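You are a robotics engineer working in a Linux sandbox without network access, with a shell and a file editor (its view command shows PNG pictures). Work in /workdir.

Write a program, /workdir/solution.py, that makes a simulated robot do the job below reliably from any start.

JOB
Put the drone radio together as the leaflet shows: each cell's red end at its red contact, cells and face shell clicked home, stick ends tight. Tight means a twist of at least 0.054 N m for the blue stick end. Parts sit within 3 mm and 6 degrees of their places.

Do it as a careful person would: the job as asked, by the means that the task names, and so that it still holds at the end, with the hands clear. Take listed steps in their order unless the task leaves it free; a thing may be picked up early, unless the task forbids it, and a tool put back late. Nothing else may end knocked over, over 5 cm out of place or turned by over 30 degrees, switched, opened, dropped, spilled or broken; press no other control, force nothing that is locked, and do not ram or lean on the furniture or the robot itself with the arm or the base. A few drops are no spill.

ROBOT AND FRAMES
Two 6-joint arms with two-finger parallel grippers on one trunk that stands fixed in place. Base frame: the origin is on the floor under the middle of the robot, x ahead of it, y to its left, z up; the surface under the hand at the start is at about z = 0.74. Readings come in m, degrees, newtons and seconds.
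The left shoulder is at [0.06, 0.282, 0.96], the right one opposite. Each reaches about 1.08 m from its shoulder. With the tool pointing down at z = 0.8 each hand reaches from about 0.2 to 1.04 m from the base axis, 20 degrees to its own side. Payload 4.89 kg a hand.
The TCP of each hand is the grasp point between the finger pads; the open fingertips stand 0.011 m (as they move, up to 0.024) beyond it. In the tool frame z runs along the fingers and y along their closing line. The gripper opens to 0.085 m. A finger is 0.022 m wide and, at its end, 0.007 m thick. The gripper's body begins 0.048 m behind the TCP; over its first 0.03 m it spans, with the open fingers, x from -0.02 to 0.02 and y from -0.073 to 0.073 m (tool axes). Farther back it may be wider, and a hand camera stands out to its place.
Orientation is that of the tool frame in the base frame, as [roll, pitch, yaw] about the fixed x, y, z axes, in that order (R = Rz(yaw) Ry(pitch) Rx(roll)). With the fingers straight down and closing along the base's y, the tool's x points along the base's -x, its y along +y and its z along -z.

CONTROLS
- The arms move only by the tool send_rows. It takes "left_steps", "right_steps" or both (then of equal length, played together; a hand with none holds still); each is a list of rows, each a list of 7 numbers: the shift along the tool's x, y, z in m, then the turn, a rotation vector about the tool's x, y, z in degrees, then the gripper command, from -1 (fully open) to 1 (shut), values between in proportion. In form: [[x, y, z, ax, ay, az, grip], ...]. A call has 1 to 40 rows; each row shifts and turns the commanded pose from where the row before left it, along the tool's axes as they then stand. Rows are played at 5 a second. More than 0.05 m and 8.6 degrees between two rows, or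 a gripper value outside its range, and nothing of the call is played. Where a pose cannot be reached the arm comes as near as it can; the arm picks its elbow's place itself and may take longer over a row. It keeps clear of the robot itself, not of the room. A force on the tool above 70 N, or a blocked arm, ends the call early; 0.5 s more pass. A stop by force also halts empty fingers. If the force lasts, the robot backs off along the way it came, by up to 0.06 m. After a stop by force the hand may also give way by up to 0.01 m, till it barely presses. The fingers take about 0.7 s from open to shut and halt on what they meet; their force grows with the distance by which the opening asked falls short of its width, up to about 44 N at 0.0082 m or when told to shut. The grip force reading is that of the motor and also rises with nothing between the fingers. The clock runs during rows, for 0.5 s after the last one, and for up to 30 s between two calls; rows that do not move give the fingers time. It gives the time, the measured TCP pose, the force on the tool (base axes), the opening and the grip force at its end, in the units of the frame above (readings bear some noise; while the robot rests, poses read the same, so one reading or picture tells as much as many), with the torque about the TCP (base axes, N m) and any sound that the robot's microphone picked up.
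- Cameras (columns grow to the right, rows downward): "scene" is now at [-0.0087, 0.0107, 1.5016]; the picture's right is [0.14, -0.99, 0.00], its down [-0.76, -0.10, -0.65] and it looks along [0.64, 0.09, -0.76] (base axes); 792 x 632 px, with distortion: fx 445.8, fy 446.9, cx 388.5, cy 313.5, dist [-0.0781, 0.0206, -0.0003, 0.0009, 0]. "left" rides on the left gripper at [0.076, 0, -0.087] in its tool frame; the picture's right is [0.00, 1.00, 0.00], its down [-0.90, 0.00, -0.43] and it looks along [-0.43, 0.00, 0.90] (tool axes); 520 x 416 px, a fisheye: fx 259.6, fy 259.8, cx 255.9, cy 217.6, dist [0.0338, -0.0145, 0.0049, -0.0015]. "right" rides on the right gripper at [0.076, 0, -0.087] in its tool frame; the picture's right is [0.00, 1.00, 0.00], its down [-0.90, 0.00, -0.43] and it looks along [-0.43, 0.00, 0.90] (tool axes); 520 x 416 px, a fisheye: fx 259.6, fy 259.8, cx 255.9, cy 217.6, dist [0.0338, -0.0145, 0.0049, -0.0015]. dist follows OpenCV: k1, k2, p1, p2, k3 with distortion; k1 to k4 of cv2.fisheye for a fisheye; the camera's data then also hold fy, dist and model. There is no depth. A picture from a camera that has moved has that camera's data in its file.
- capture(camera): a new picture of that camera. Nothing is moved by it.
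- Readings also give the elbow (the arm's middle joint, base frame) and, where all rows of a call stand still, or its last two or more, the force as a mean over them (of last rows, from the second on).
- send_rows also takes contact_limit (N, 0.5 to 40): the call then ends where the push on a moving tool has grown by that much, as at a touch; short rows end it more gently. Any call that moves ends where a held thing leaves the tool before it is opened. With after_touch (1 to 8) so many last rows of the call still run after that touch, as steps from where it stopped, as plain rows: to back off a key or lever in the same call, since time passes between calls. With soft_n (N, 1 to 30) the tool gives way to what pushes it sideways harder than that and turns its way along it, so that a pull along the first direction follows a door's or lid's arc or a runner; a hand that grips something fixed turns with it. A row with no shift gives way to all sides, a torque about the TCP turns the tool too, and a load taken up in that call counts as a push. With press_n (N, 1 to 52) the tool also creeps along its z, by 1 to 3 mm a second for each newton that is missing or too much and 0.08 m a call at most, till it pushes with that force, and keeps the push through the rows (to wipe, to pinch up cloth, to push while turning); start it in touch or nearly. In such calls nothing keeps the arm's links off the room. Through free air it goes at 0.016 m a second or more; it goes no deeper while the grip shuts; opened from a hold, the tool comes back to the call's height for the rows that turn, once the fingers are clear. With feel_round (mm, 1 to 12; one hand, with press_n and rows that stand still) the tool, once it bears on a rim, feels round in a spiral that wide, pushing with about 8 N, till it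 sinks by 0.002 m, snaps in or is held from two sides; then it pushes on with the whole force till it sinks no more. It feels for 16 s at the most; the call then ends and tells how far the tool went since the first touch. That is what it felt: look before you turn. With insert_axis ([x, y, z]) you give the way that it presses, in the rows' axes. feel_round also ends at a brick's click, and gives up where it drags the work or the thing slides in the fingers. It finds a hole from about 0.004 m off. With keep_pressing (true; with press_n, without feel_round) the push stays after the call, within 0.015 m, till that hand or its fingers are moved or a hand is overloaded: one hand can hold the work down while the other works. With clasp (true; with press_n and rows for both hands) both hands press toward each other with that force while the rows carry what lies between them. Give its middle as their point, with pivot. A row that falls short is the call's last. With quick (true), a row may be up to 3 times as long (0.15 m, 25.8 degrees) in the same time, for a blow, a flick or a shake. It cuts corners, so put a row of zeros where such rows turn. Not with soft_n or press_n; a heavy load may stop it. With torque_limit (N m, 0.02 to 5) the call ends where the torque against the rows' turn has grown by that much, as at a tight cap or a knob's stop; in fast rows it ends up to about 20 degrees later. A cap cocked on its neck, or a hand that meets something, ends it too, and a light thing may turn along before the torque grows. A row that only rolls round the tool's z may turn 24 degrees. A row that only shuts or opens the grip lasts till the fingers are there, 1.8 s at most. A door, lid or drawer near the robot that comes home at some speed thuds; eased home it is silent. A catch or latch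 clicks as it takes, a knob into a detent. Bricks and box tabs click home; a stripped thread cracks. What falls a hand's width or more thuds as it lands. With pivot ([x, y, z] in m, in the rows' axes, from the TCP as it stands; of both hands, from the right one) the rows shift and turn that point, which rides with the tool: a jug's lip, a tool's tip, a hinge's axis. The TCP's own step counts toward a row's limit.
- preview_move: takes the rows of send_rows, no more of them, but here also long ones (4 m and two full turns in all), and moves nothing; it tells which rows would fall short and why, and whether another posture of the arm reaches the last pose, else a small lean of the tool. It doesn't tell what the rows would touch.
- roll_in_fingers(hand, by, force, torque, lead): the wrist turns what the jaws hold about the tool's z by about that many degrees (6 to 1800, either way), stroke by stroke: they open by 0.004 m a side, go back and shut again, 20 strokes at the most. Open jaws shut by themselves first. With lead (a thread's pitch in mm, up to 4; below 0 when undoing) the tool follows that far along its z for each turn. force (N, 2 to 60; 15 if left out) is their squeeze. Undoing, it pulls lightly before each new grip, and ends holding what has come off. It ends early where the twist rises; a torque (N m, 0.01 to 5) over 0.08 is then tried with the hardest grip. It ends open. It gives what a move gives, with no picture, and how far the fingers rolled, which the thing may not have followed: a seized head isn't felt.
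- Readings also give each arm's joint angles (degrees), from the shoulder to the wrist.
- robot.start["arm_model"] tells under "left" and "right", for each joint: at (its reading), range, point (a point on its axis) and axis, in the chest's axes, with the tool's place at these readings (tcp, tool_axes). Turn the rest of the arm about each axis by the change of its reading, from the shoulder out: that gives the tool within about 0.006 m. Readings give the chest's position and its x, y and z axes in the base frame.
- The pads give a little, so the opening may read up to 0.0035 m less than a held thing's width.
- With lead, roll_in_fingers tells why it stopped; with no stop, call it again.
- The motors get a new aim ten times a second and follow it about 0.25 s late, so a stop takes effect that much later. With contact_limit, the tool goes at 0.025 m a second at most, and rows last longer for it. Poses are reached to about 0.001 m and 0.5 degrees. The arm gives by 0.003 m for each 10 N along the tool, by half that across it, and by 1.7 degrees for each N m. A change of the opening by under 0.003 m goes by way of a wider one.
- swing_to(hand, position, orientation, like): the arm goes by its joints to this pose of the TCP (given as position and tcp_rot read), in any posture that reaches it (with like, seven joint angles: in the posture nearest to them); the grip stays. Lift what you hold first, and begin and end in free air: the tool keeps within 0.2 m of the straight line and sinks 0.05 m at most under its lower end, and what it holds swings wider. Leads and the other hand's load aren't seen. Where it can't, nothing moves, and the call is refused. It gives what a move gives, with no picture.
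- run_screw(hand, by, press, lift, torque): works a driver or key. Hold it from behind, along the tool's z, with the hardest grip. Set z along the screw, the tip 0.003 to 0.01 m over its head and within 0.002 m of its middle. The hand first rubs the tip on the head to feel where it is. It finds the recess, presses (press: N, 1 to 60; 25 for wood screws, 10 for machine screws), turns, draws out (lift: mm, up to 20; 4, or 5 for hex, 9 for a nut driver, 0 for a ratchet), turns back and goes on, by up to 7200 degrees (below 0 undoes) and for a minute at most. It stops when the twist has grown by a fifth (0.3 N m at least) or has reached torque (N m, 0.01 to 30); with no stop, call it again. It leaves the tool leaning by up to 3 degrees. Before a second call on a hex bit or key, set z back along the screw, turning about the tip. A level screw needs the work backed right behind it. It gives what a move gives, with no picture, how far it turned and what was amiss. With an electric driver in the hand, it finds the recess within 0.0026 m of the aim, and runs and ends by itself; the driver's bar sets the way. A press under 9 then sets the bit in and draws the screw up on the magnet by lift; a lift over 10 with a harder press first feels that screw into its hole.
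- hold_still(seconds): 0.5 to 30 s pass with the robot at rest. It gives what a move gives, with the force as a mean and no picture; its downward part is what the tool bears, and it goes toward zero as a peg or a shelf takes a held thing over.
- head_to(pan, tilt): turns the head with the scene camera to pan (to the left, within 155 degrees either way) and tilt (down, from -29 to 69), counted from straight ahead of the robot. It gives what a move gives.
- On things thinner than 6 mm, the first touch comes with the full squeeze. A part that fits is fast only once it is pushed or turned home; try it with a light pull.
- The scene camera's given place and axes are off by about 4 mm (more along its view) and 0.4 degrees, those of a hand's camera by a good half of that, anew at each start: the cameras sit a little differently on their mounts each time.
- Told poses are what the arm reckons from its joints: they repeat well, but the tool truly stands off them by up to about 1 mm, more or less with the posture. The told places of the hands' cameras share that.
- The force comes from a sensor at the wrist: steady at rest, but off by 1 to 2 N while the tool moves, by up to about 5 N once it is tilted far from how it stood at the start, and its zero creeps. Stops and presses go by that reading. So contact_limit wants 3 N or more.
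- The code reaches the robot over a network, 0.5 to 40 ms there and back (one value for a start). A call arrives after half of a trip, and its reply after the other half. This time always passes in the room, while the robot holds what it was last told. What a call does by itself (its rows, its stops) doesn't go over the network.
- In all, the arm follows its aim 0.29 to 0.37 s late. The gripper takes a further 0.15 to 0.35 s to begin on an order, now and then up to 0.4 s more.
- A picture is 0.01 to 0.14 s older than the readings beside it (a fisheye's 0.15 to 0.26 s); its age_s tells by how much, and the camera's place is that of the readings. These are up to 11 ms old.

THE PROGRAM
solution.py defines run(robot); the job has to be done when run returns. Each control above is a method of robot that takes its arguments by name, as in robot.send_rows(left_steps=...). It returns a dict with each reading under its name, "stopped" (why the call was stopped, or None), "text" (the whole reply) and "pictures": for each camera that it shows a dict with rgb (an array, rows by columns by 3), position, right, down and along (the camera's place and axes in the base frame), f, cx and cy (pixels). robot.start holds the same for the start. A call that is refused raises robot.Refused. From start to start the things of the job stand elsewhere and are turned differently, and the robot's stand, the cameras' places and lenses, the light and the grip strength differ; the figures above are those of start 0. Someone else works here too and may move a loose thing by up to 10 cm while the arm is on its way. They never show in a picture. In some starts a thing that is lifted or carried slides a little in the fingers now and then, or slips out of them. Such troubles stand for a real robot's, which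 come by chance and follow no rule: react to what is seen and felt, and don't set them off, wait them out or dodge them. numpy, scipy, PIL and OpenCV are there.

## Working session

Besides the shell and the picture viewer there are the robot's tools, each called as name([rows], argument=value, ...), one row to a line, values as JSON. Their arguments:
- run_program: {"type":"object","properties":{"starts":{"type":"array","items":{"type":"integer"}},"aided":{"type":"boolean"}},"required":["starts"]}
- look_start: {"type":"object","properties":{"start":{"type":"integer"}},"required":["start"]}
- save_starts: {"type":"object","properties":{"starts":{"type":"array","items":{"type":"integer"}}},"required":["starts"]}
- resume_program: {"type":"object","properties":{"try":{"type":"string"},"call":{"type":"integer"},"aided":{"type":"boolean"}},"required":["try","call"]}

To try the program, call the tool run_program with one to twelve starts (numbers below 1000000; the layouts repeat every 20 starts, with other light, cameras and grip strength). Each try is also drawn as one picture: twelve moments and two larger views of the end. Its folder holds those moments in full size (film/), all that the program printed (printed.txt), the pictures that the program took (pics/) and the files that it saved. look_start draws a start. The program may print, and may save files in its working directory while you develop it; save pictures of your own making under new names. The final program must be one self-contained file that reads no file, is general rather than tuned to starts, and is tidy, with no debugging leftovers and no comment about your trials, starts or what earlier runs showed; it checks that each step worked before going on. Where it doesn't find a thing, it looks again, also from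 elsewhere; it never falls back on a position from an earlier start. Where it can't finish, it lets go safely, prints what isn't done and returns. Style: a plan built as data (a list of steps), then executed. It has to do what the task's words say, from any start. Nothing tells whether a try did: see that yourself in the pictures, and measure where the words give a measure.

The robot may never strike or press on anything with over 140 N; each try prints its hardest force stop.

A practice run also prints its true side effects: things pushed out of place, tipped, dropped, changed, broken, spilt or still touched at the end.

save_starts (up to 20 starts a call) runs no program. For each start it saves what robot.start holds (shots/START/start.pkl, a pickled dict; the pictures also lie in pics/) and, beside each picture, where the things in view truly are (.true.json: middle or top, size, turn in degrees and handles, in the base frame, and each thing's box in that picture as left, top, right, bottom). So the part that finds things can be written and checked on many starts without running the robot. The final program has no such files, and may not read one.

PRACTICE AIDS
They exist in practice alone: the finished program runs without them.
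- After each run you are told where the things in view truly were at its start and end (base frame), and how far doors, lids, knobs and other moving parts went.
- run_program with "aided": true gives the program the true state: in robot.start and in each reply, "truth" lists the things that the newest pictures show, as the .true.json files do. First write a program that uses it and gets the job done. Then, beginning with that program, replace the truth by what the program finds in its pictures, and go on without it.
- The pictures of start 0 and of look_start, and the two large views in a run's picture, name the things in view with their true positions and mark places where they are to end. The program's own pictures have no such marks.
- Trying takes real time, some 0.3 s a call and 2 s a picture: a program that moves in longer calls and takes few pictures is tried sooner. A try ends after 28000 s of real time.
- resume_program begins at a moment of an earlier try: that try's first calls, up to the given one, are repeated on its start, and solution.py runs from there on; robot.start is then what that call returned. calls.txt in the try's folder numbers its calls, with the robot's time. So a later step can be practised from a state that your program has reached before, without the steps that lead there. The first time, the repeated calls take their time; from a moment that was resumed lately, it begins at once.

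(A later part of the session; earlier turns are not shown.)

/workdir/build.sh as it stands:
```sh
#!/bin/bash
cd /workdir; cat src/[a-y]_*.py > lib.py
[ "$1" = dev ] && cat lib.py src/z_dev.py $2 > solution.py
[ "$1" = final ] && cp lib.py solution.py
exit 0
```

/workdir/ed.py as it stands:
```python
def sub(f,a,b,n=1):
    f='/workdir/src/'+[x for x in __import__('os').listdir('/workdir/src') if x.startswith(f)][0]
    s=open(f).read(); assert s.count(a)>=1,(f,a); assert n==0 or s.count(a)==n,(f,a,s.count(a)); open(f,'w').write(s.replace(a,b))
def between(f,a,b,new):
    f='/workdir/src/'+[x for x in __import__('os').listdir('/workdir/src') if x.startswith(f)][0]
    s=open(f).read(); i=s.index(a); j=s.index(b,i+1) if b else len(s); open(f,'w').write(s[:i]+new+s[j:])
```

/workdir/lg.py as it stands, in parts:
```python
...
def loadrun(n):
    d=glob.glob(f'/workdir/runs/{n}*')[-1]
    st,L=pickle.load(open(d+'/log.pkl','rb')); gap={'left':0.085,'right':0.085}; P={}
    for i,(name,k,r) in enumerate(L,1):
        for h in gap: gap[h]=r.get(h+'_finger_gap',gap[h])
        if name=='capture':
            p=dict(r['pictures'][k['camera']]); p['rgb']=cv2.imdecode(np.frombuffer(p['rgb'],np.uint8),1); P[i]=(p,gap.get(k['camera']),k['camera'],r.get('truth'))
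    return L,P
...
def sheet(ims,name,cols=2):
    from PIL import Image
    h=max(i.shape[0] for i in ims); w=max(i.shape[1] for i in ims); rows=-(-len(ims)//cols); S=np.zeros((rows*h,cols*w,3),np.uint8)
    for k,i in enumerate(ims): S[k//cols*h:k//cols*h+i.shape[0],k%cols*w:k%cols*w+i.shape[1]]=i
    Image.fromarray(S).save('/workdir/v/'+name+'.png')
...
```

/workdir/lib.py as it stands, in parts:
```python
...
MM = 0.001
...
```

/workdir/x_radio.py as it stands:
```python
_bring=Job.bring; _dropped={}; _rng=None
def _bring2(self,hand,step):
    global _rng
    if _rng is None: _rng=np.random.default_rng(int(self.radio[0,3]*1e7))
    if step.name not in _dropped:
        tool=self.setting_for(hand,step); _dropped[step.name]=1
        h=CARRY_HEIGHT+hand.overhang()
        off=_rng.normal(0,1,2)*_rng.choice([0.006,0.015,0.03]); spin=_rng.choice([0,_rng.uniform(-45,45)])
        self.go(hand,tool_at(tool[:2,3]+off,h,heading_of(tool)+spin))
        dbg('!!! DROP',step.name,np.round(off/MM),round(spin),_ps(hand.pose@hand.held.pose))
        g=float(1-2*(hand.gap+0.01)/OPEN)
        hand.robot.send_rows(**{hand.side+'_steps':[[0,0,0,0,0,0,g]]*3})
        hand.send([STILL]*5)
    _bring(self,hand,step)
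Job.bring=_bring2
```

View /workdir/runs/041_start539/film.png

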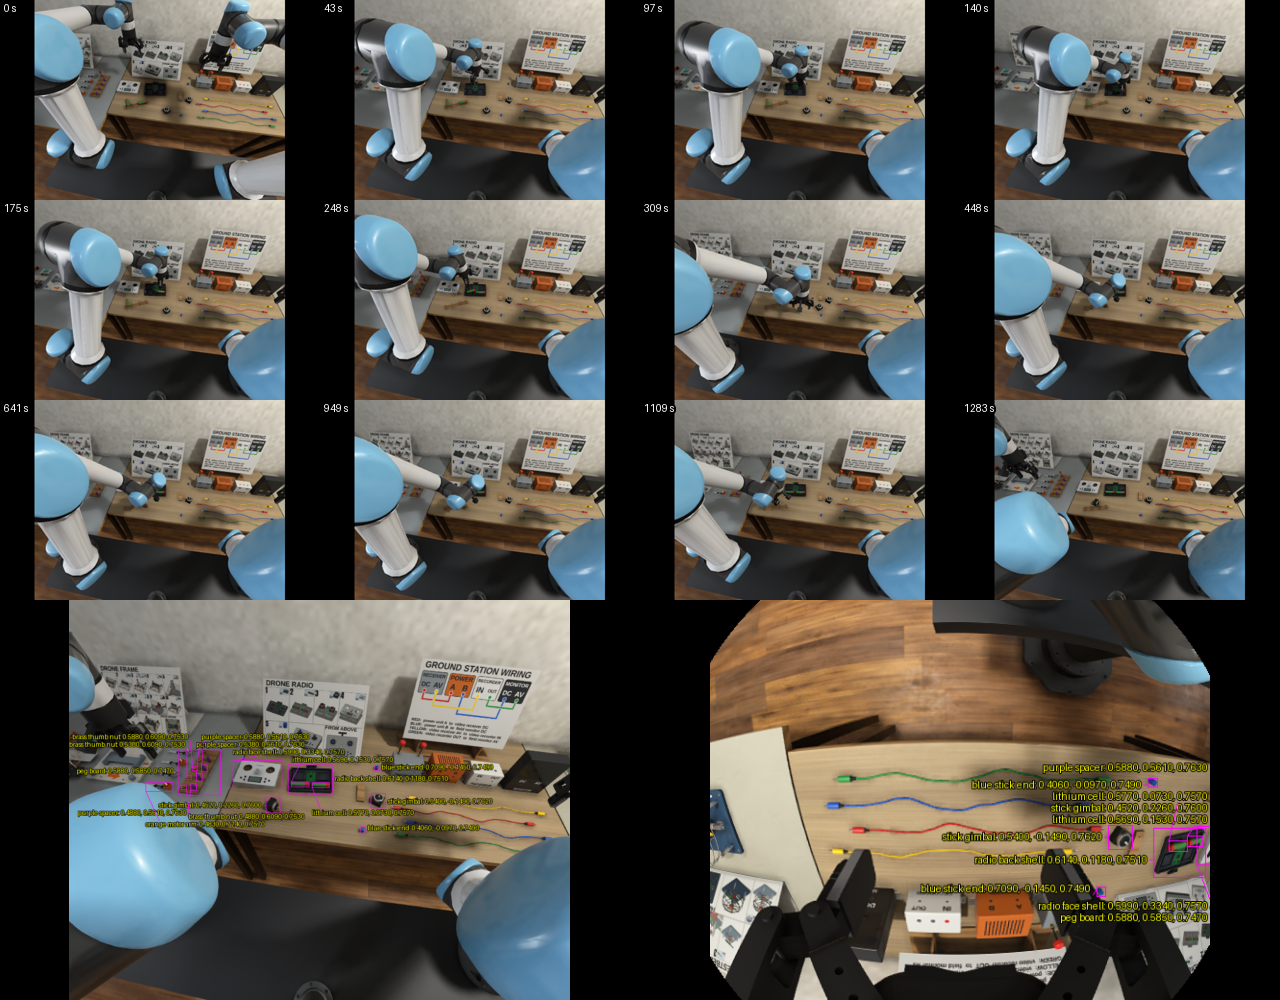

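```bash
cd /workdir; sed -n 236,262p runs/041_start539/out.txt | cut -c1-220; echo ...; sed -n 308,405p runs/041_start539/out.txt | cut -c1-200 | grep -v '^ *rate\|^ *fit' | head -70; cat src/z_dev.py
```

```text
#139 capture left look<look_from<look_twice
   T  shell[614,118,751]y-83t0 gimbal[426,9,762]y-49t0 gimbal[540,-149,762]y156t0 m cell[568,153,757]y-83t101 m cell[577,73,757]y-84t34  shell[599,334,757]y-90t0 ck end[406,-97,749]y-109t0 ck end[709,-145,749]y-5t0
   fit measure_radio back 2 [603.1, 117.3, 740.0] [-83.7, 0.0, -0.0] d [0.1, 0.6, 0.0] 0.2deg q0.85
   fit rate cell 2 [567.6, 154.0, 757.3] [0.119, -0.993, 0.014] d [-0.3, 0.4, 0.3] 1.0deg q0.94
   >>> left cell 0.9 [-0.4 -0.2  0.3] 1.0
#140 t281 move<travel<go [12] l p[391.6,44.4,845.6] r[-180.0,-0.2,-179.7] F[0.27,0.13,0.0] Tz0.0 g85.2/0 
#141 capture left look<look_from<look_twice
   T  shell[614,118,751]y-83t0 gimbal[426,9,762]y-49t0 gimbal[540,-149,762]y156t0 m cell[568,153,757]y-83t101 m cell[577,73,757]y-84t34  shell[599,334,757]y-90t0 ck end[406,-97,749]y-109t0 ck end[709,-145,749]y-5t0
#142 t282 move<travel<go [6] l p[425.4,9.3,844.4] r[180.0,-0.1,179.8] F[0.54,0.13,0.03] Tz-0.01 g85.2/0 
#143 capture left look<look_from<look_twice
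   T  shell[614,118,751]y-83t0 gimbal[426,9,762]y-49t0 gimbal[540,-149,762]y156t0 m cell[568,153,757]y-83t101 m cell[577,73,757]y-84t34  shell[599,334,757]y-90t0 ck end[406,-97,749]y-109t0 ck end[709,-145,749]y-5t0
   sight gimbal 2  0.68 [426, 9, 763] 
   grasp [425.6, 9.4, 771.6] [138.7, -0.0, 180.0] h41 [40. 54.  6.]
#144 t287 move<travel<go [12] l p[426.0,8.6,836.8] r[180.0,-0.1,-138.7] F[0.13,0.12,0.11] Tz-0.01 g85.2/0 
#145 capture left look<look_from<pick
   T  shell[614,118,751]y-83t0 gimbal[426,9,762]y-49t0 gimbal[540,-149,762]y156t0 m cell[568,153,757]y-83t101 m cell[577,73,757]y-84t34  shell[599,334,757]y-90t0 ck end[406,-97,749]y-109t0 ck end[709,-145,749]y-5t0
   fit rate gimbal 1 [425.1, 9.5, 739.9] [41.0, -0.0, 0.0] d [-0.5, 0.1, 0.0] 0.3deg q0.91
#146 t289 open<pick<mount [1] l p[426.0,8.6,836.8] r[179.9,-0.1,-138.7] F[0.1,0.03,0.0] Tz0.01 g54.4/0 
#147 t290 move<pick<mount [5] l p[425.6,10.3,822.1] r[180.0,-0.1,-138.7] F[0.34,0.21,0.25] Tz0.0 g54.4/0 
#148 t294 feel<pick<mount [13,4] l p[425.8,10.2,771.9] r[179.9,-0.1,-138.7] F[0.21,0.25,0.03] Tz0.02 g54.4/0 
#149 t296 open<shut<pick [1] l p[425.8,10.2,771.9] r[179.9,-0.1,-138.7] F[0.15,0.34,0.08] Tz0.02 g0.0/22 
   !!! mount the left gimbal: the fingers missed the gimbal
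#150 t297 open<let_go<free_hands [1] l p[425.8,10.2,771.9] r[179.9,-0.1,-138.7] F[0.16,0.34,0.0] Tz0.02 g7.9/0 
#151 t299 move<let_go<free_hands [7] l p[425.3,10.1,844.8] r[179.9,-0.1,-138.7] F[0.13,0.48,0.29] Tz-0.01 g7.9/0 
#152 t301 open<let_go<free_hands [1] l p[425.3,10.1,844.8] r[179.9,-0.1,-138.7] F[0.33,0.24,0.12] Tz-0.01 g85.2/0 
#153 t304 move<travel<go [11] l p[584.0,203.7,844.9] r[-179.8,0.2,-179.9] F[0.58,0.31,-0.24] Tz0.01 g85.2/0 
#154 capture left look<look_from<look_twice
...
#174 t349 open<let_go<free_hands [1] l p[539.4,176.0,837.7] r[-179.9,-0.1,159.8] F[0.28,-0.49,0.0] Tz0.0 g7.9/0 
#175 t350 move<let_go<free_hands [5] l p[539.1,176.3,867.9] r[-179.9,-0.1,159.8] F[0.05,0.34,-0.05] Tz0.0 g7.9/0 
#176 t352 open<let_go<free_hands [1] l p[539.1,176.3,867.9] r[-179.9,-0.1,159.8] F[0.15,0.1,-0.32] Tz-0.01 g85.2/0 
#177 t355 move<travel<go [9] l p[583.8,203.0,845.2] r[180.0,0.0,-179.8] F[0.45,0.52,0.15] Tz0.0 g85.2/0 
#178 capture left look<look_from<look_twice
   T  shell[614,118,751]y-84t0 gimbal[470,216,760]y-87t90 gimbal[540,-149,762]y156t0 m cell[569,153,757]y-83t101 m cell[577,73,757]y-84t34  shell[599,334,757]y-90t0 ck end[406,-97,749]y-109t0 ck end[7
#179 t357 move<travel<go [6] l p[618.9,167.2,844.8] r[180.0,0.0,-179.8] F[0.35,0.09,-0.11] Tz0.0 g85.2/0 
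#180 capture left look<look_from<look_twice
   T  shell[614,118,751]y-84t0 gimbal[470,216,760]y-87t90 gimbal[540,-149,762]y156t0 m cell[569,153,757]y-83t101 m cell[577,73,757]y-84t34  shell[599,334,757]y-90t0 ck end[406,-97,749]y-109t0 ck end[7
   >>> left gimbal 0.05 [-1.3 -2.6  4.3] 5.1
#181 t360 move<travel<go [10] l p[504.4,211.2,845.2] r[180.0,0.0,-179.8] F[0.11,0.59,0.21] Tz0.0 g85.2/0 
#182 capture left look<look_from<look_twice
   T  shell[614,118,751]y-84t0 gimbal[470,216,760]y-87t90 gimbal[540,-149,762]y156t0 m cell[569,153,757]y-83t101 m cell[577,73,757]y-84t34  shell[599,334,757]y-90t0 ck end[406,-97,749]y-109t0 ck end[7
#183 t362 move<travel<go [6] l p[538.8,175.9,844.5] r[-180.0,0.0,179.7] F[0.63,0.36,0.32] Tz0.0 g85.2/0 
#184 capture left look<look_from<look_twice
   T  shell[614,118,751]y-84t0 gimbal[470,216,760]y-87t90 gimbal[540,-149,762]y156t0 m cell[569,153,757]y-83t101 m cell[577,73,757]y-84t34  shell[599,334,757]y-90t0 ck end[406,-97,749]y-109t0 ck end[7
   sight gimbal 2  0.07 [477, 225, 763] 
   sight gimbal 2 fallen 0.42 [469, 215, 760] [-0.2, -0.97, 0.11] ; 0.03 [477, 200, 757] [0.26, 0.88, -0.4]
#185 t379 move<travel<go [8] l p[435.1,250.0,904.7] r[180.0,0.0,-179.8] F[0.1,0.25,-0.11] Tz0.01 g84.8/0 
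#186 capture left look<look_from<look_twice
   T  shell[614,118,751]y-84t0 gimbal[470,216,760]y-87t90 gimbal[540,-149,762]y156t0 m cell[569,153,757]y-83t101 m cell[577,73,757]y-84t34  shell[599,334,757]y-90t0 ck end[406,-97,749]y-109t0 ck end[7
#187 t381 move<travel<go [7] l p[469.3,215.0,904.9] r[180.0,0.0,-179.8] F[0.5,0.39,0.15] Tz-0.01 g85.2/0 
#188 capture left look<look_from<look_twice
   T  shell[614,118,751]y-84t0 gimbal[470,216,760]y-87t90 gimbal[540,-149,762]y156t0 m cell[569,153,757]y-83t101 m cell[577,73,757]y-84t34  shell[599,334,757]y-90t0 ck end[406,-97,749]y-109t0 ck end[7
   sight gimbal 2  0.05 [474, 226, 763] 
   sight gimbal 2 fallen 0.57 [467, 215, 763] [-0.19, -0.98, 0.01] ; 0.01 [465, 226, 793] [-0.02, -0.82, -0.58] ; 0.01 [470, 198, 779] [0.59, 0.7, -0.41]
   grasp [466.5, 218.3, 777.8] [0.209, 0.469, -0.858] h81 [40. 45.  6.]
#189 t401 move<travel<go [19] l p[453.3,187.6,833.7] r[-171.3,29.9,-96.5] F[1.24,0.67,1.62] Tz0.09 g84.8/0 
#190 capture left look<look_from<pick
   T  shell[614,118,751]y-84t0 gimbal[470,216,760]y-87t90 gimbal[540,-149,762]y156t0 m cell[569,153,757]y-83t101 m cell[577,73,757]y-84t34  shell[599,334,757]y-90t0 ck end[406,-97,749]y-109t0 ck end[7
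#191 t402 open<pick<mount [1] l p[453.3,187.6,833.7] r[-171.3,29.9,-96.5] F[1.17,0.6,1.59] Tz0.09 g44.9/0 
#192 t404 move<pick<mount [5] l p[455.5,192.2,821.4] r[-171.1,29.4,-98.6] F[1.3,0.68,1.6] Tz0.09 g44.9/0 
#193 t407 feel<pick<mount [13,4] l p[467.1,215.7,777.9] r[-171.1,29.4,-98.6] F[1.18,0.69,1.42] Tz0.1 g44.9/0 
#194 t409 open<shut<pick [1] l p[467.1,215.7,778.7] r[-171.3,29.5,-98.7] F[1.0,1.1,3.18] Tz0.06 g42.8/27 
   !!! mount the left gimbal: the fingers missed the gimbal
#195 t411 open<let_go<free_hands [1] l p[466.7,215.6,777.9] r[-170.7,29.6,-98.4] F[1.16,0.79,2.33] Tz0.1 g51.2/0 
#196 t413 move<let_go<free_hands [8] l p[460.1,201.9,845.5] r[-170.7,29.6,-98.4] F[1.04,0.84,1.26] Tz0.06 g51.2/0 
#197 t414 open<let_go<free_hands [1] l p[460.1,201.9,845.5] r[-170.7,29.6,-98.4] F[1.19,0.87,1.13] Tz0.07 g85.2/0 
#198 t419 move<travel<go [20] l p[585.2,202.4,845.5] r[-179.8,0.0,-179.7] F[0.21,0.06,0.07] Tz0.01 g85.2/0 
#199 capture left look<look_from<look_twice
   T  shell[614,118,751]y-84t0 gimbal[469,216,760]y-101t90 gimbal[540,-149,762]y156t0 m cell[569,153,757]y-83t101 m cell[577,73,757]y-84t34  shell[599,334,757]y-90t0 ck end[406,-97,749]y-109t0 ck end[
#200 t421 move<travel<go [6] l p[619.6,167.9,844.6] r[-179.8,0.1,179.8] F[0.57,0.57,-0.05] Tz0.01 g85.2/0 
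#201 capture left look<look_from<look_twice
   T  shell[614,118,751]y-84t0 gimbal[469,216,760]y-101t90 gimbal[540,-149,762]y156t0 m cell[569,153,757]y-83t101 m cell[577,73,757]y-84t34  shell[599,334,757]y-90t0 ck end[406,-97,749]y-109t0 ck end[
   >>> left gimbal 0.05 [-1.3 -3.9  4.8] 6.0
#202 t424 move<travel<go [10] l p[433.1,249.3,845.7] r[179.9,-0.3,-179.8] F[-0.2,0.45,0.04] Tz0.01 g85.2/0 
#203 capture left look<look_from<look_twice
   T  shell[614,118,751]y-84t0 gimbal[469,216,760]y-101t90 gimbal[540,-149,762]y156t0 m cell[569,153,757]y-83t101 m cell[577,73,757]y-84t34  shell[599,334,757]y-90t0 ck end[406,-97,749]y-109t0 ck end[
#204 t426 move<travel<go [6] l p[468.3,214.5,845.0] r[-180.0,0.0,179.9] F[0.51,0.06,-0.19] Tz0.01 g85.2/0 
#205 capture left look<look_from<look_twice
   T  shell[614,118,751]y-84t0 gimbal[469,216,760]y-101t90 gimbal[540,-149,762]y156t0 m cell[569,153,757]y-83t101 m cell[577,73,757]y-84t34  shell[599,334,757]y-90t0 ck end[406,-97,749]y-109t0 ck end[
   sight gimbal 2  0.05 [483, 224, 763] 
   sight gimbal 2 fallen 0.56 [468, 216, 760] [-0.19, -0.98, -0.02] ; 0.04 [476, 205, 787] [-0.59, -0.8, -0.09] ; 0.00 [458, 221, 808] [0.2, -0.38, -0.9]
   grasp [464.2, 219.6, 785.7] [0.209, 0.467, -0.859] h80 [40. 54.  0.]
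#206 t445 move<travel<go [20] l p[450.5,189.0,841.8] r[-171.5,30.0,-97.5] F[1.56,1.08,1.2] Tz0.11 g85.2/0 
#207 capture left look<look_from<pick
   T  shell[614,118,751]y-84t0 gimbal[469,216,760]y-101t90 gimbal[540,-149,762]y156t0 m cell[569,153,757]y-83t101 m cell[577,73,757]y-84t34  shell[599,334,757]y-90t0 ck end[406,-97,749]y-109t0 ck end[
#208 t446 open<pick<mount [1] l p[450.5,189.0,841.9] r[-171.5,30.0,-97.5] F[1.62,0.99,1.33] Tz0.12 g54.4/0 
#209 t448 move<pick<mount [5] l p[454.5,193.1,828.8] r[-171.9,29.3,-98.7] F[1.0,0.58,1.02] Tz0.08 g54.4/0 
#210 t451 feel<pick<mount [13,4] l p[464.8,215.3,785.2] r[-171.9,29.4,-98.7] F[1.23,0.65,1.53] Tz0.11 g54.4/0 
#211 t452 open<shut<pick [1] l p[464.9,215.2,785.4] r[-171.9,29.3,-98.6] F[1.31,0.48,1.71] Tz0.12 g42.0/28 
   !!! mount the left gimbal: the fingers missed the gimbal
#212 t454 open<let_go<free_hands [1] l p[464.9,215.2,785.4] r[-171.9,29.3,-98.6] F[1.33,0.52,1.6] Tz0.11 g50.8/0 
#213 t456 move<let_go<free_hands [7] l p[458.7,201.6,844.3] r[-171.9,29.4,-98.6] F[1.13,0.54,1.47] Tz0.07 g50.8/0 
#214 t457 open<let_go<free_hands [1] l p[458.7,201.7,844.3] r[-171.9,29.3,-98.6] F[1.01,0.59,1.45] Tz0.06 g85.2/0 


# ---- development wrapper (not part of the final program) ----
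import pickle as _pk, time as _tm, traceback as _tb, sys as _sys, builtins as _bi
def _ps(T):
    return f"{np.round(T[:3,3]*1000,1).tolist()} {np.round(Rotation.from_matrix(T[:3,:3]).as_euler('zyx',degrees=True),1).tolist() if abs(T[2,2])>0.9 else np.round(T[:3,2],3).tolist()}"
class _Rec:
    def __init__(s,robot,out):
        s.r=robot; s.start=robot.start; s.Refused=robot.Refused; s.log=[]; s.out=out
    def __getattr__(s,name):
        def f(**k):
            if _tm.time()-_T0>3300: raise RuntimeError('dev time limit')
            r=getattr(s.r,name)(**k)
            q={a:b for a,b in r.items()}
            if 'pictures' in q: q['pictures']={c:{**p,'rgb':cv2.imencode('.png',p['rgb'])[1].tobytes()} for c,p in q['pictures'].items()}
            s.log.append((name,k,q)); n=len(s.log)
            fr=_sys._getframe(1); st=[]
            while fr is not None and len(st)<4:
                if fr.f_code.co_name not in('call','send','wrapped','<listcomp>'): st.append(fr.f_code.co_name)
                fr=fr.f_back
            who='<'.join(st[:3])
            if name=='capture':
                tr=[f"{t['name'][-6:]}{np.round(np.array(t['centre'])*1000).astype(int).tolist()}y{t['yaw']:.0f}t{t['tilt']}" for t in r.get('truth') or [] if any(w in t['name'] for w in('shell','lithium','gimbal','stick end'))]
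                _bi.print(f"#{n} capture {k['camera']} {who}",file=s.out,flush=True)
                if tr: _bi.print('   T',' '.join(tr).replace(', ',','),file=s.out,flush=True)
            else:
                h=k.get('hand') or ('left' if 'left_steps' in k else 'right' if 'right_steps' in k else getattr(_sys._getframe(1).f_locals.get('self'),'side','left'))
                known=('time','left_','right_','chest','head pan','left joints allow','right joints allow')
                ex=' | '.join(l for l in r['text'].split('\n') if not l.startswith(known)).replace("the force on the tool changed by as much as was asked; the commanded pose now lies on the row's line, as far along as the tool got",'TOUCH')
                op={a:(len(b) if a.endswith('steps') else b) for a,b in k.items()}
                if h+'_position' in r:
                    _bi.print(f"#{n} t{r['time']:.0f} {who} {name if name!='send_rows' else ''}{list(op.values())} {h[0]} p{np.round(np.array(r[h+'_position'])*1000,1).tolist()} r{r[h+'_tcp_rot']} F{r.get(h+'_mean force') or r[h+'_contact_force']} Tz{r[h+'_ft_torque'][2]} g{r[h+'_finger_gap']*1000:.1f}/{r[h+'_grasp_force']:.0f} {ex}".replace(', ',','),file=s.out,flush=True)
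                else: _bi.print(f"#{n} {name} {ex}",file=s.out,flush=True)
            return r
        return f
_run=run
_T0=_tm.time()
_out=None
def dbg(*a): _bi.print('  ',*a,file=_out,flush=True)
def print(*a,**k):
    dbg('!!!',*a)
_fit=fit
def fit(parts,pose,views,*a,**k):
    f=_fit(parts,pose,views,*a,**k); fr=_sys._getframe(1)
    names=[]
    while fr is not None: names.append(fr.f_code.co_name); fr=fr.f_back
    if 'sightings' not in names and 'spot_radio' not in names and 'weigh_up' not in names:
        nm={id(BACK_SHELL):'back',id(FACE_SHELL):'face',id(CELL):'cell',id(GIMBAL):'gimbal',id(STICK_END):'end'}.get(id(list(parts)[0][0]),'?')
        dbg('fit',names[0],nm,len(views),_ps(f.pose),'d',np.round((f.pose[:3,3]-pose[:3,3])*1000,1).tolist(),'%.1fdeg'%np.degrees(Rotation.from_matrix(pose[:3,:3].T@f.pose[:3,:3]).magnitude()),'q%.2f'%f[1])
    return f
_sightings=sightings
def sightings(kind,views,area,known,fallen=False,most=4):
    r=_sightings(kind,views,area,known,fallen,most)
    dbg('sight',kind.name,len(views),'fallen' if fallen else '',' ; '.join(f"{a:.2f} {np.round(middle_of(kind,p)*1000).astype(int).tolist()} {np.round(p[:3,2],2).tolist() if p[2,2]<0.995 else ''}" for a,p in r[:3]))
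    return r
def run(robot):
    global _out
    _out=open('out.txt','w'); rec=_Rec(robot,_out); t=_tm.time()
    try: (globals().get('experiment') or _run)(rec)
    except Exception:
        _tb.print_exc(file=_out); _bi.print('CRASH',_tb.format_exc()[-300:])
    finally:
        dbg('real time',round(_tm.time()-t),'cpu',round(_tm.process_time()))
        st=dict(robot.start); st.pop('pictures',None)
        _pk.dump((st,rec.log),open('log.pkl','wb'))
_rate=rate
def rate(kind,pose,views,*a,**k):
    r,p=_rate(kind,pose,views,*a,**k); fr=_sys._getframe(1); L=fr.f_locals; who=fr.f_code.co_name
    if who=='is_seated': dbg('>>>',L['step'].name,round(r,2),np.round(L['self'].radio[:3,:3].T@(p-pose)[:3,3]/MM,1),round(angle_between(p[:3,2],pose[:3,2]),1))
    if who=='weigh_up' and (r>1.2*kind.rating or L['down']==L['across']==L['tilt']==0): dbg('held',round(r,2),_ps(inverse(L['hand'].pose)@p@inverse(L['in_tool'])))
    return r,p
_cg=Job.choose_grasp
def wrapped(self,*a):
    b=_cg(self,*a); dbg('grasp',_ps(b.tool),'h%.0f'%heading_of(b.tool),np.round(np.array(b[1:])/MM,1)); return b
Job.choose_grasp=wrapped
_op=Hand.open
def wrapped(self,gap):
    fr=_sys._getframe(1)
    if fr.f_code.co_name=='bears_twist': dbg('twists',round(fr.f_locals['zero'],3),np.round(fr.f_locals['twists'][2:],3))
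    _op(self,gap)
Hand.open=wrapped
```

```bash
cd /workdir; grep -n 'open<shut<pick\|grasp \[' runs/041_start539/out.txt | tail -40 | cut -c1-170; grep -n '^   T' runs/041_start539/out.txt | sed 's/.*t0 gimbal\(\[4[^ ]*\).*/\1/' | uniq | tail -22 | tr '\n' ' '; cat lg.py
```

```text
248:   grasp [425.6, 9.4, 771.6] [138.7, -0.0, 180.0] h41 [40. 54.  6.]
256:#149 t296 open<shut<pick [1] l p[425.8,10.2,771.9] r[179.9,-0.1,-138.7] F[0.15,0.34,0.08] Tz0.02 g0.0/22 
294:   grasp [465.9, -78.3, 771.6] [137.1, 0.0, 180.0] h43 [40. 54.  6.]
302:#170 t338 open<shut<pick [1] l p[465.6,-77.7,772.3] r[-179.9,0.0,-137.4] F[0.56,0.57,0.77] Tz0.02 g40.0/27 
354:   grasp [466.5, 218.3, 777.8] [0.209, 0.469, -0.858] h81 [40. 45.  6.]
362:#194 t409 open<shut<pick [1] l p[467.1,215.7,778.7] r[-171.3,29.5,-98.7] F[1.0,1.1,3.18] Tz0.06 g42.8/27 
393:   grasp [464.2, 219.6, 785.7] [0.209, 0.467, -0.859] h80 [40. 54.  0.]
401:#211 t452 open<shut<pick [1] l p[464.9,215.2,785.4] r[-171.9,29.3,-98.6] F[1.31,0.48,1.71] Tz0.12 g42.0/28 
432:   grasp [464.0, 223.2, 780.2] [0.216, 0.465, -0.858] h80 [40. 45.  6.]
440:#228 t501 open<shut<pick [1] l p[465.0,219.3,780.5] r[-171.4,29.9,-98.4] F[0.8,0.63,2.68] Tz0.1 g42.4/28 
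471:   grasp [465.6, 233.0, 776.5] [0.009, -0.513, -0.858] h76 [40. 45.  6.]
479:#245 t550 open<shut<pick [1] l p[467.9,231.1,777.1] r[-171.5,-30.0,-105.1] F[-0.18,-0.12,2.72] Tz0.01 g42.8/27 
510:   grasp [464.3, 229.3, 784.7] [0.007, -0.512, -0.859] h76 [40. 45.  0.]
518:#262 t600 open<shut<pick [1] l p[466.5,229.1,785.1] r[-171.4,-30.0,-105.5] F[-0.56,-0.28,2.56] Tz0.04 g42.0/28 
549:   grasp [464.2, 223.5, 778.3] [0.203, 0.469, -0.86] h80 [40. 45.  6.]
557:#279 t649 open<shut<pick [1] l p[464.8,222.4,779.3] r[-172.2,29.7,-99.5] F[1.01,1.14,2.51] Tz0.12 g42.4/27 
588:   grasp [460.2, 220.9, 786.3] [0.218, 0.464, -0.859] h80 [40. 45.  0.]
596:#296 t697 open<shut<pick [1] l p[461.5,215.8,786.2] r[-171.2,29.7,-98.2] F[0.99,0.79,1.28] Tz0.09 g42.0/28 
627:   grasp [459.4, 213.9, 775.1] [0.219, 0.464, -0.858] h80 [40. 54.  6.]
635:#313 t746 open<shut<pick [1] l p[459.7,208.4,775.3] r[-171.0,30.0,-98.6] F[0.81,0.72,3.63] Tz0.07 g42.8/28 
666:   grasp [460.5, 224.4, 780.0] [0.216, 0.464, -0.859] h80 [40. 54.  6.]
674:#330 t800 open<shut<pick [1] l p[460.7,221.5,780.3] r[-171.9,30.0,-100.2] F[0.94,0.49,2.22] Tz0.1 g42.4/27 
705:   grasp [458.0, 218.7, 775.3] [0.222, 0.46, -0.86] h78 [40. 54.  6.]
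713:#347 t855 open<shut<pick [1] l p[458.0,215.8,776.2] r[-172.1,29.6,-100.7] F[0.75,0.7,3.02] Tz0.1 g42.4/28 
744:   grasp [455.1, 223.3, 786.6] [0.234, 0.456, -0.859] h78 [40. 45.  0.]
752:#364 t904 open<shut<pick [1] l p[455.7,217.6,786.4] r[-171.1,29.6,-100.1] F[0.62,0.64,1.71] Tz0.08 g42.0/27 
783:   grasp [455.6, 227.2, 781.1] [0.23, 0.457, -0.859] h78 [40. 45.  6.]
791:#381 t958 open<shut<pick [1] l p[455.5,221.2,781.1] r[-172.0,29.5,-100.7] F[0.91,0.74,1.89] Tz0.08 g42.4/27 
822:   grasp [452.1, 217.7, 775.0] [0.233, 0.457, -0.859] h78 [40. 45.  6.]
830:#398 t1008 open<shut<pick [1] l p[452.4,212.6,775.8] r[-171.3,29.8,-100.6] F[0.49,0.49,1.81] Tz0.05 g42.4/27 
861:   grasp [452.7, 228.6, 781.3] [0.237, 0.454, -0.859] h77 [40. 54.  6.]
869:#415 t1062 open<shut<pick [1] l p[453.4,222.4,781.5] r[-171.5,29.7,-101.4] F[1.15,0.6,3.07] Tz0.11 g42.4/28 
900:   grasp [453.3, 234.3, 780.4] [103.0, 11.3, -167.3] h76 [40. 45.  6.]
908:#432 t1116 open<shut<pick [1] l p[454.1,230.4,780.6] r[-172.0,14.7,-104.2] F[0.49,-0.22,2.48] Tz0.07 g42.8/28 
939:   grasp [448.7, 220.5, 781.1] [0.24, 0.452, -0.859] h76 [40. 54.  0.]
947:#449 t1166 open<shut<pick [1] l p[449.1,217.9,781.2] r[-171.7,29.7,-102.1] F[0.55,0.25,1.29] Tz0.08 g42.0/27 
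978:   grasp [449.8, 231.2, 780.7] [0.247, 0.448, -0.859] h75 [40. 54.  6.]
986:#466 t1219 open<shut<pick [1] l p[450.5,227.4,780.8] r[-172.0,30.1,-103.2] F[0.88,0.56,3.1] Tz0.1 g42.4/27 
1017:   grasp [447.2, 221.9, 774.2] [0.251, 0.447, -0.858] h76 [40. 45.  6.]
1025:#483 t1273 open<shut<pick [1] l p[447.7,219.1,774.4] r[-171.4,29.9,-103.5] F[0.82,0.79,4.28] Tz0.07 g42.8/27 
[426,9,762]y-49t0 [466,-79,762]y-47t0 [470,216,760]y-87t90 [469,216,760]y-101t90 [468,217,760]y-102t90 [467,217,760]y-101t90 [466,217,760]y-102t90 [465,217,760]y-102t90 [464,218,760]y-102t90 [462,219,760]y-103t90 [461,220,760]y-104t90 [459,221,760]y-104t90 [458,221,760]y-104t90 [457,222,760]y-103t90 [456,223,760]y-104t90 [455,224,760]y-105t90 [453,225,760]y-106t90 [452,225,760]y-106t90 from dv import *
import glob
def loadrun(n):
    d=glob.glob(f'/workdir/runs/{n}*')[-1]
    st,L=pickle.load(open(d+'/log.pkl','rb')); gap={'left':0.085,'right':0.085}; P={}
    for i,(name,k,r) in enumerate(L,1):
        for h in gap: gap[h]=r.get(h+'_finger_gap',gap[h])
        if name=='capture':
            p=dict(r['pictures'][k['camera']]); p['rgb']=cv2.imdecode(np.frombuffer(p['rgb'],np.uint8),1); P[i]=(p,gap.get(k['camera']),k['camera'],r.get('truth'))
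    return L,P
def vw(e,cam):
    p,gap,side=e[:3]; v=View(p,cam,[Body(gripper_model(gap),camera_pose(p)@inverse(CAMERA_MOUNT))]); v.tool=camera_pose(p)@inverse(CAMERA_MOUNT); return v
def sheet(ims,name,cols=2):
    from PIL import Image
    h=max(i.shape[0] for i in ims); w=max(i.shape[1] for i in ims); rows=-(-len(ims)//cols); S=np.zeros((rows*h,cols*w,3),np.uint8)
    for k,i in enumerate(ims): S[k//cols*h:k//cols*h+i.shape[0],k%cols*w:k%cols*w+i.shape[1]]=i
    Image.fromarray(S).save('/workdir/v/'+name+'.png')
I=np.eye(4)
def prep(n,guess,first=8):
    L,P=loadrun(n); ids=sorted(P); cam=Camera(); V={i:vw(P[i],cam) for i in ids if P[i][2]=='left'}
    R=frame((guess[0],guess[1],TABLE),turn('z',guess[2])); C=[V[i] for i in ids[first:first+4]]
    f=fit([(BACK_SHELL,I)],R,C,ON_TABLE,calibrate=cam,reaches=(9,9,7,5,4,3,2,2,2))
    return L,P,V,cam,f.pose
```

```bash
cd /workdir; python - <<'E'
from lg import *
L,P=loadrun('041_start539')
sheet([cv2.resize(P[i][0]['rgb'][60:330,90:430],None,fx=1.7,fy=1.7) for i in (203,205,207,207+17*3)],'a',2)
E
```

```text
(no output)
```

View /workdir/v/a.png

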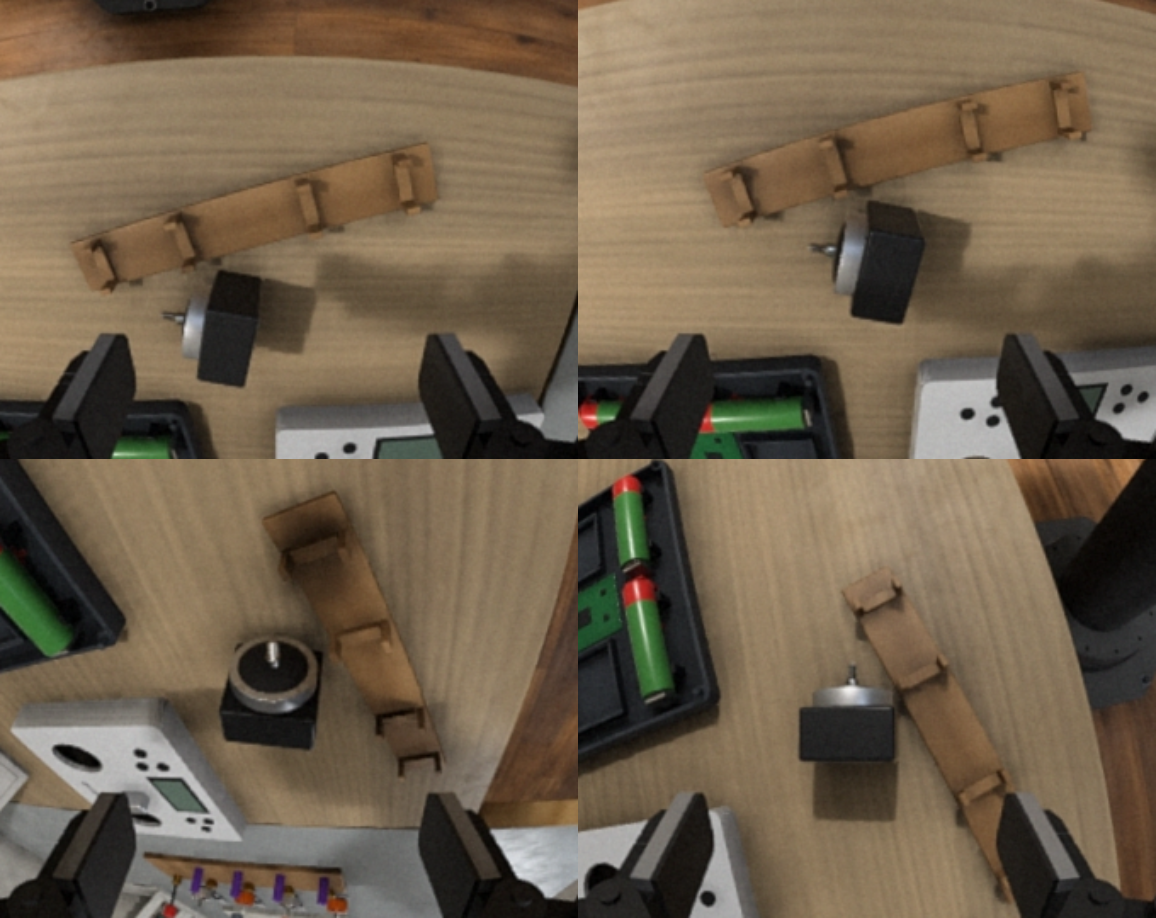

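```bash
cd /workdir; python - <<'E'
from ed import sub
sub('g_',"        if not -4 * MM < hand.gap - grasp.width < 2 * MM:\n","        if not -4 * MM < hand.gap - grasp.width < max(2 * MM, 0.11 * grasp.width):\n")
E
./build.sh dev x_radio.py; python -c "import solution"
```

```text
(no output)
```

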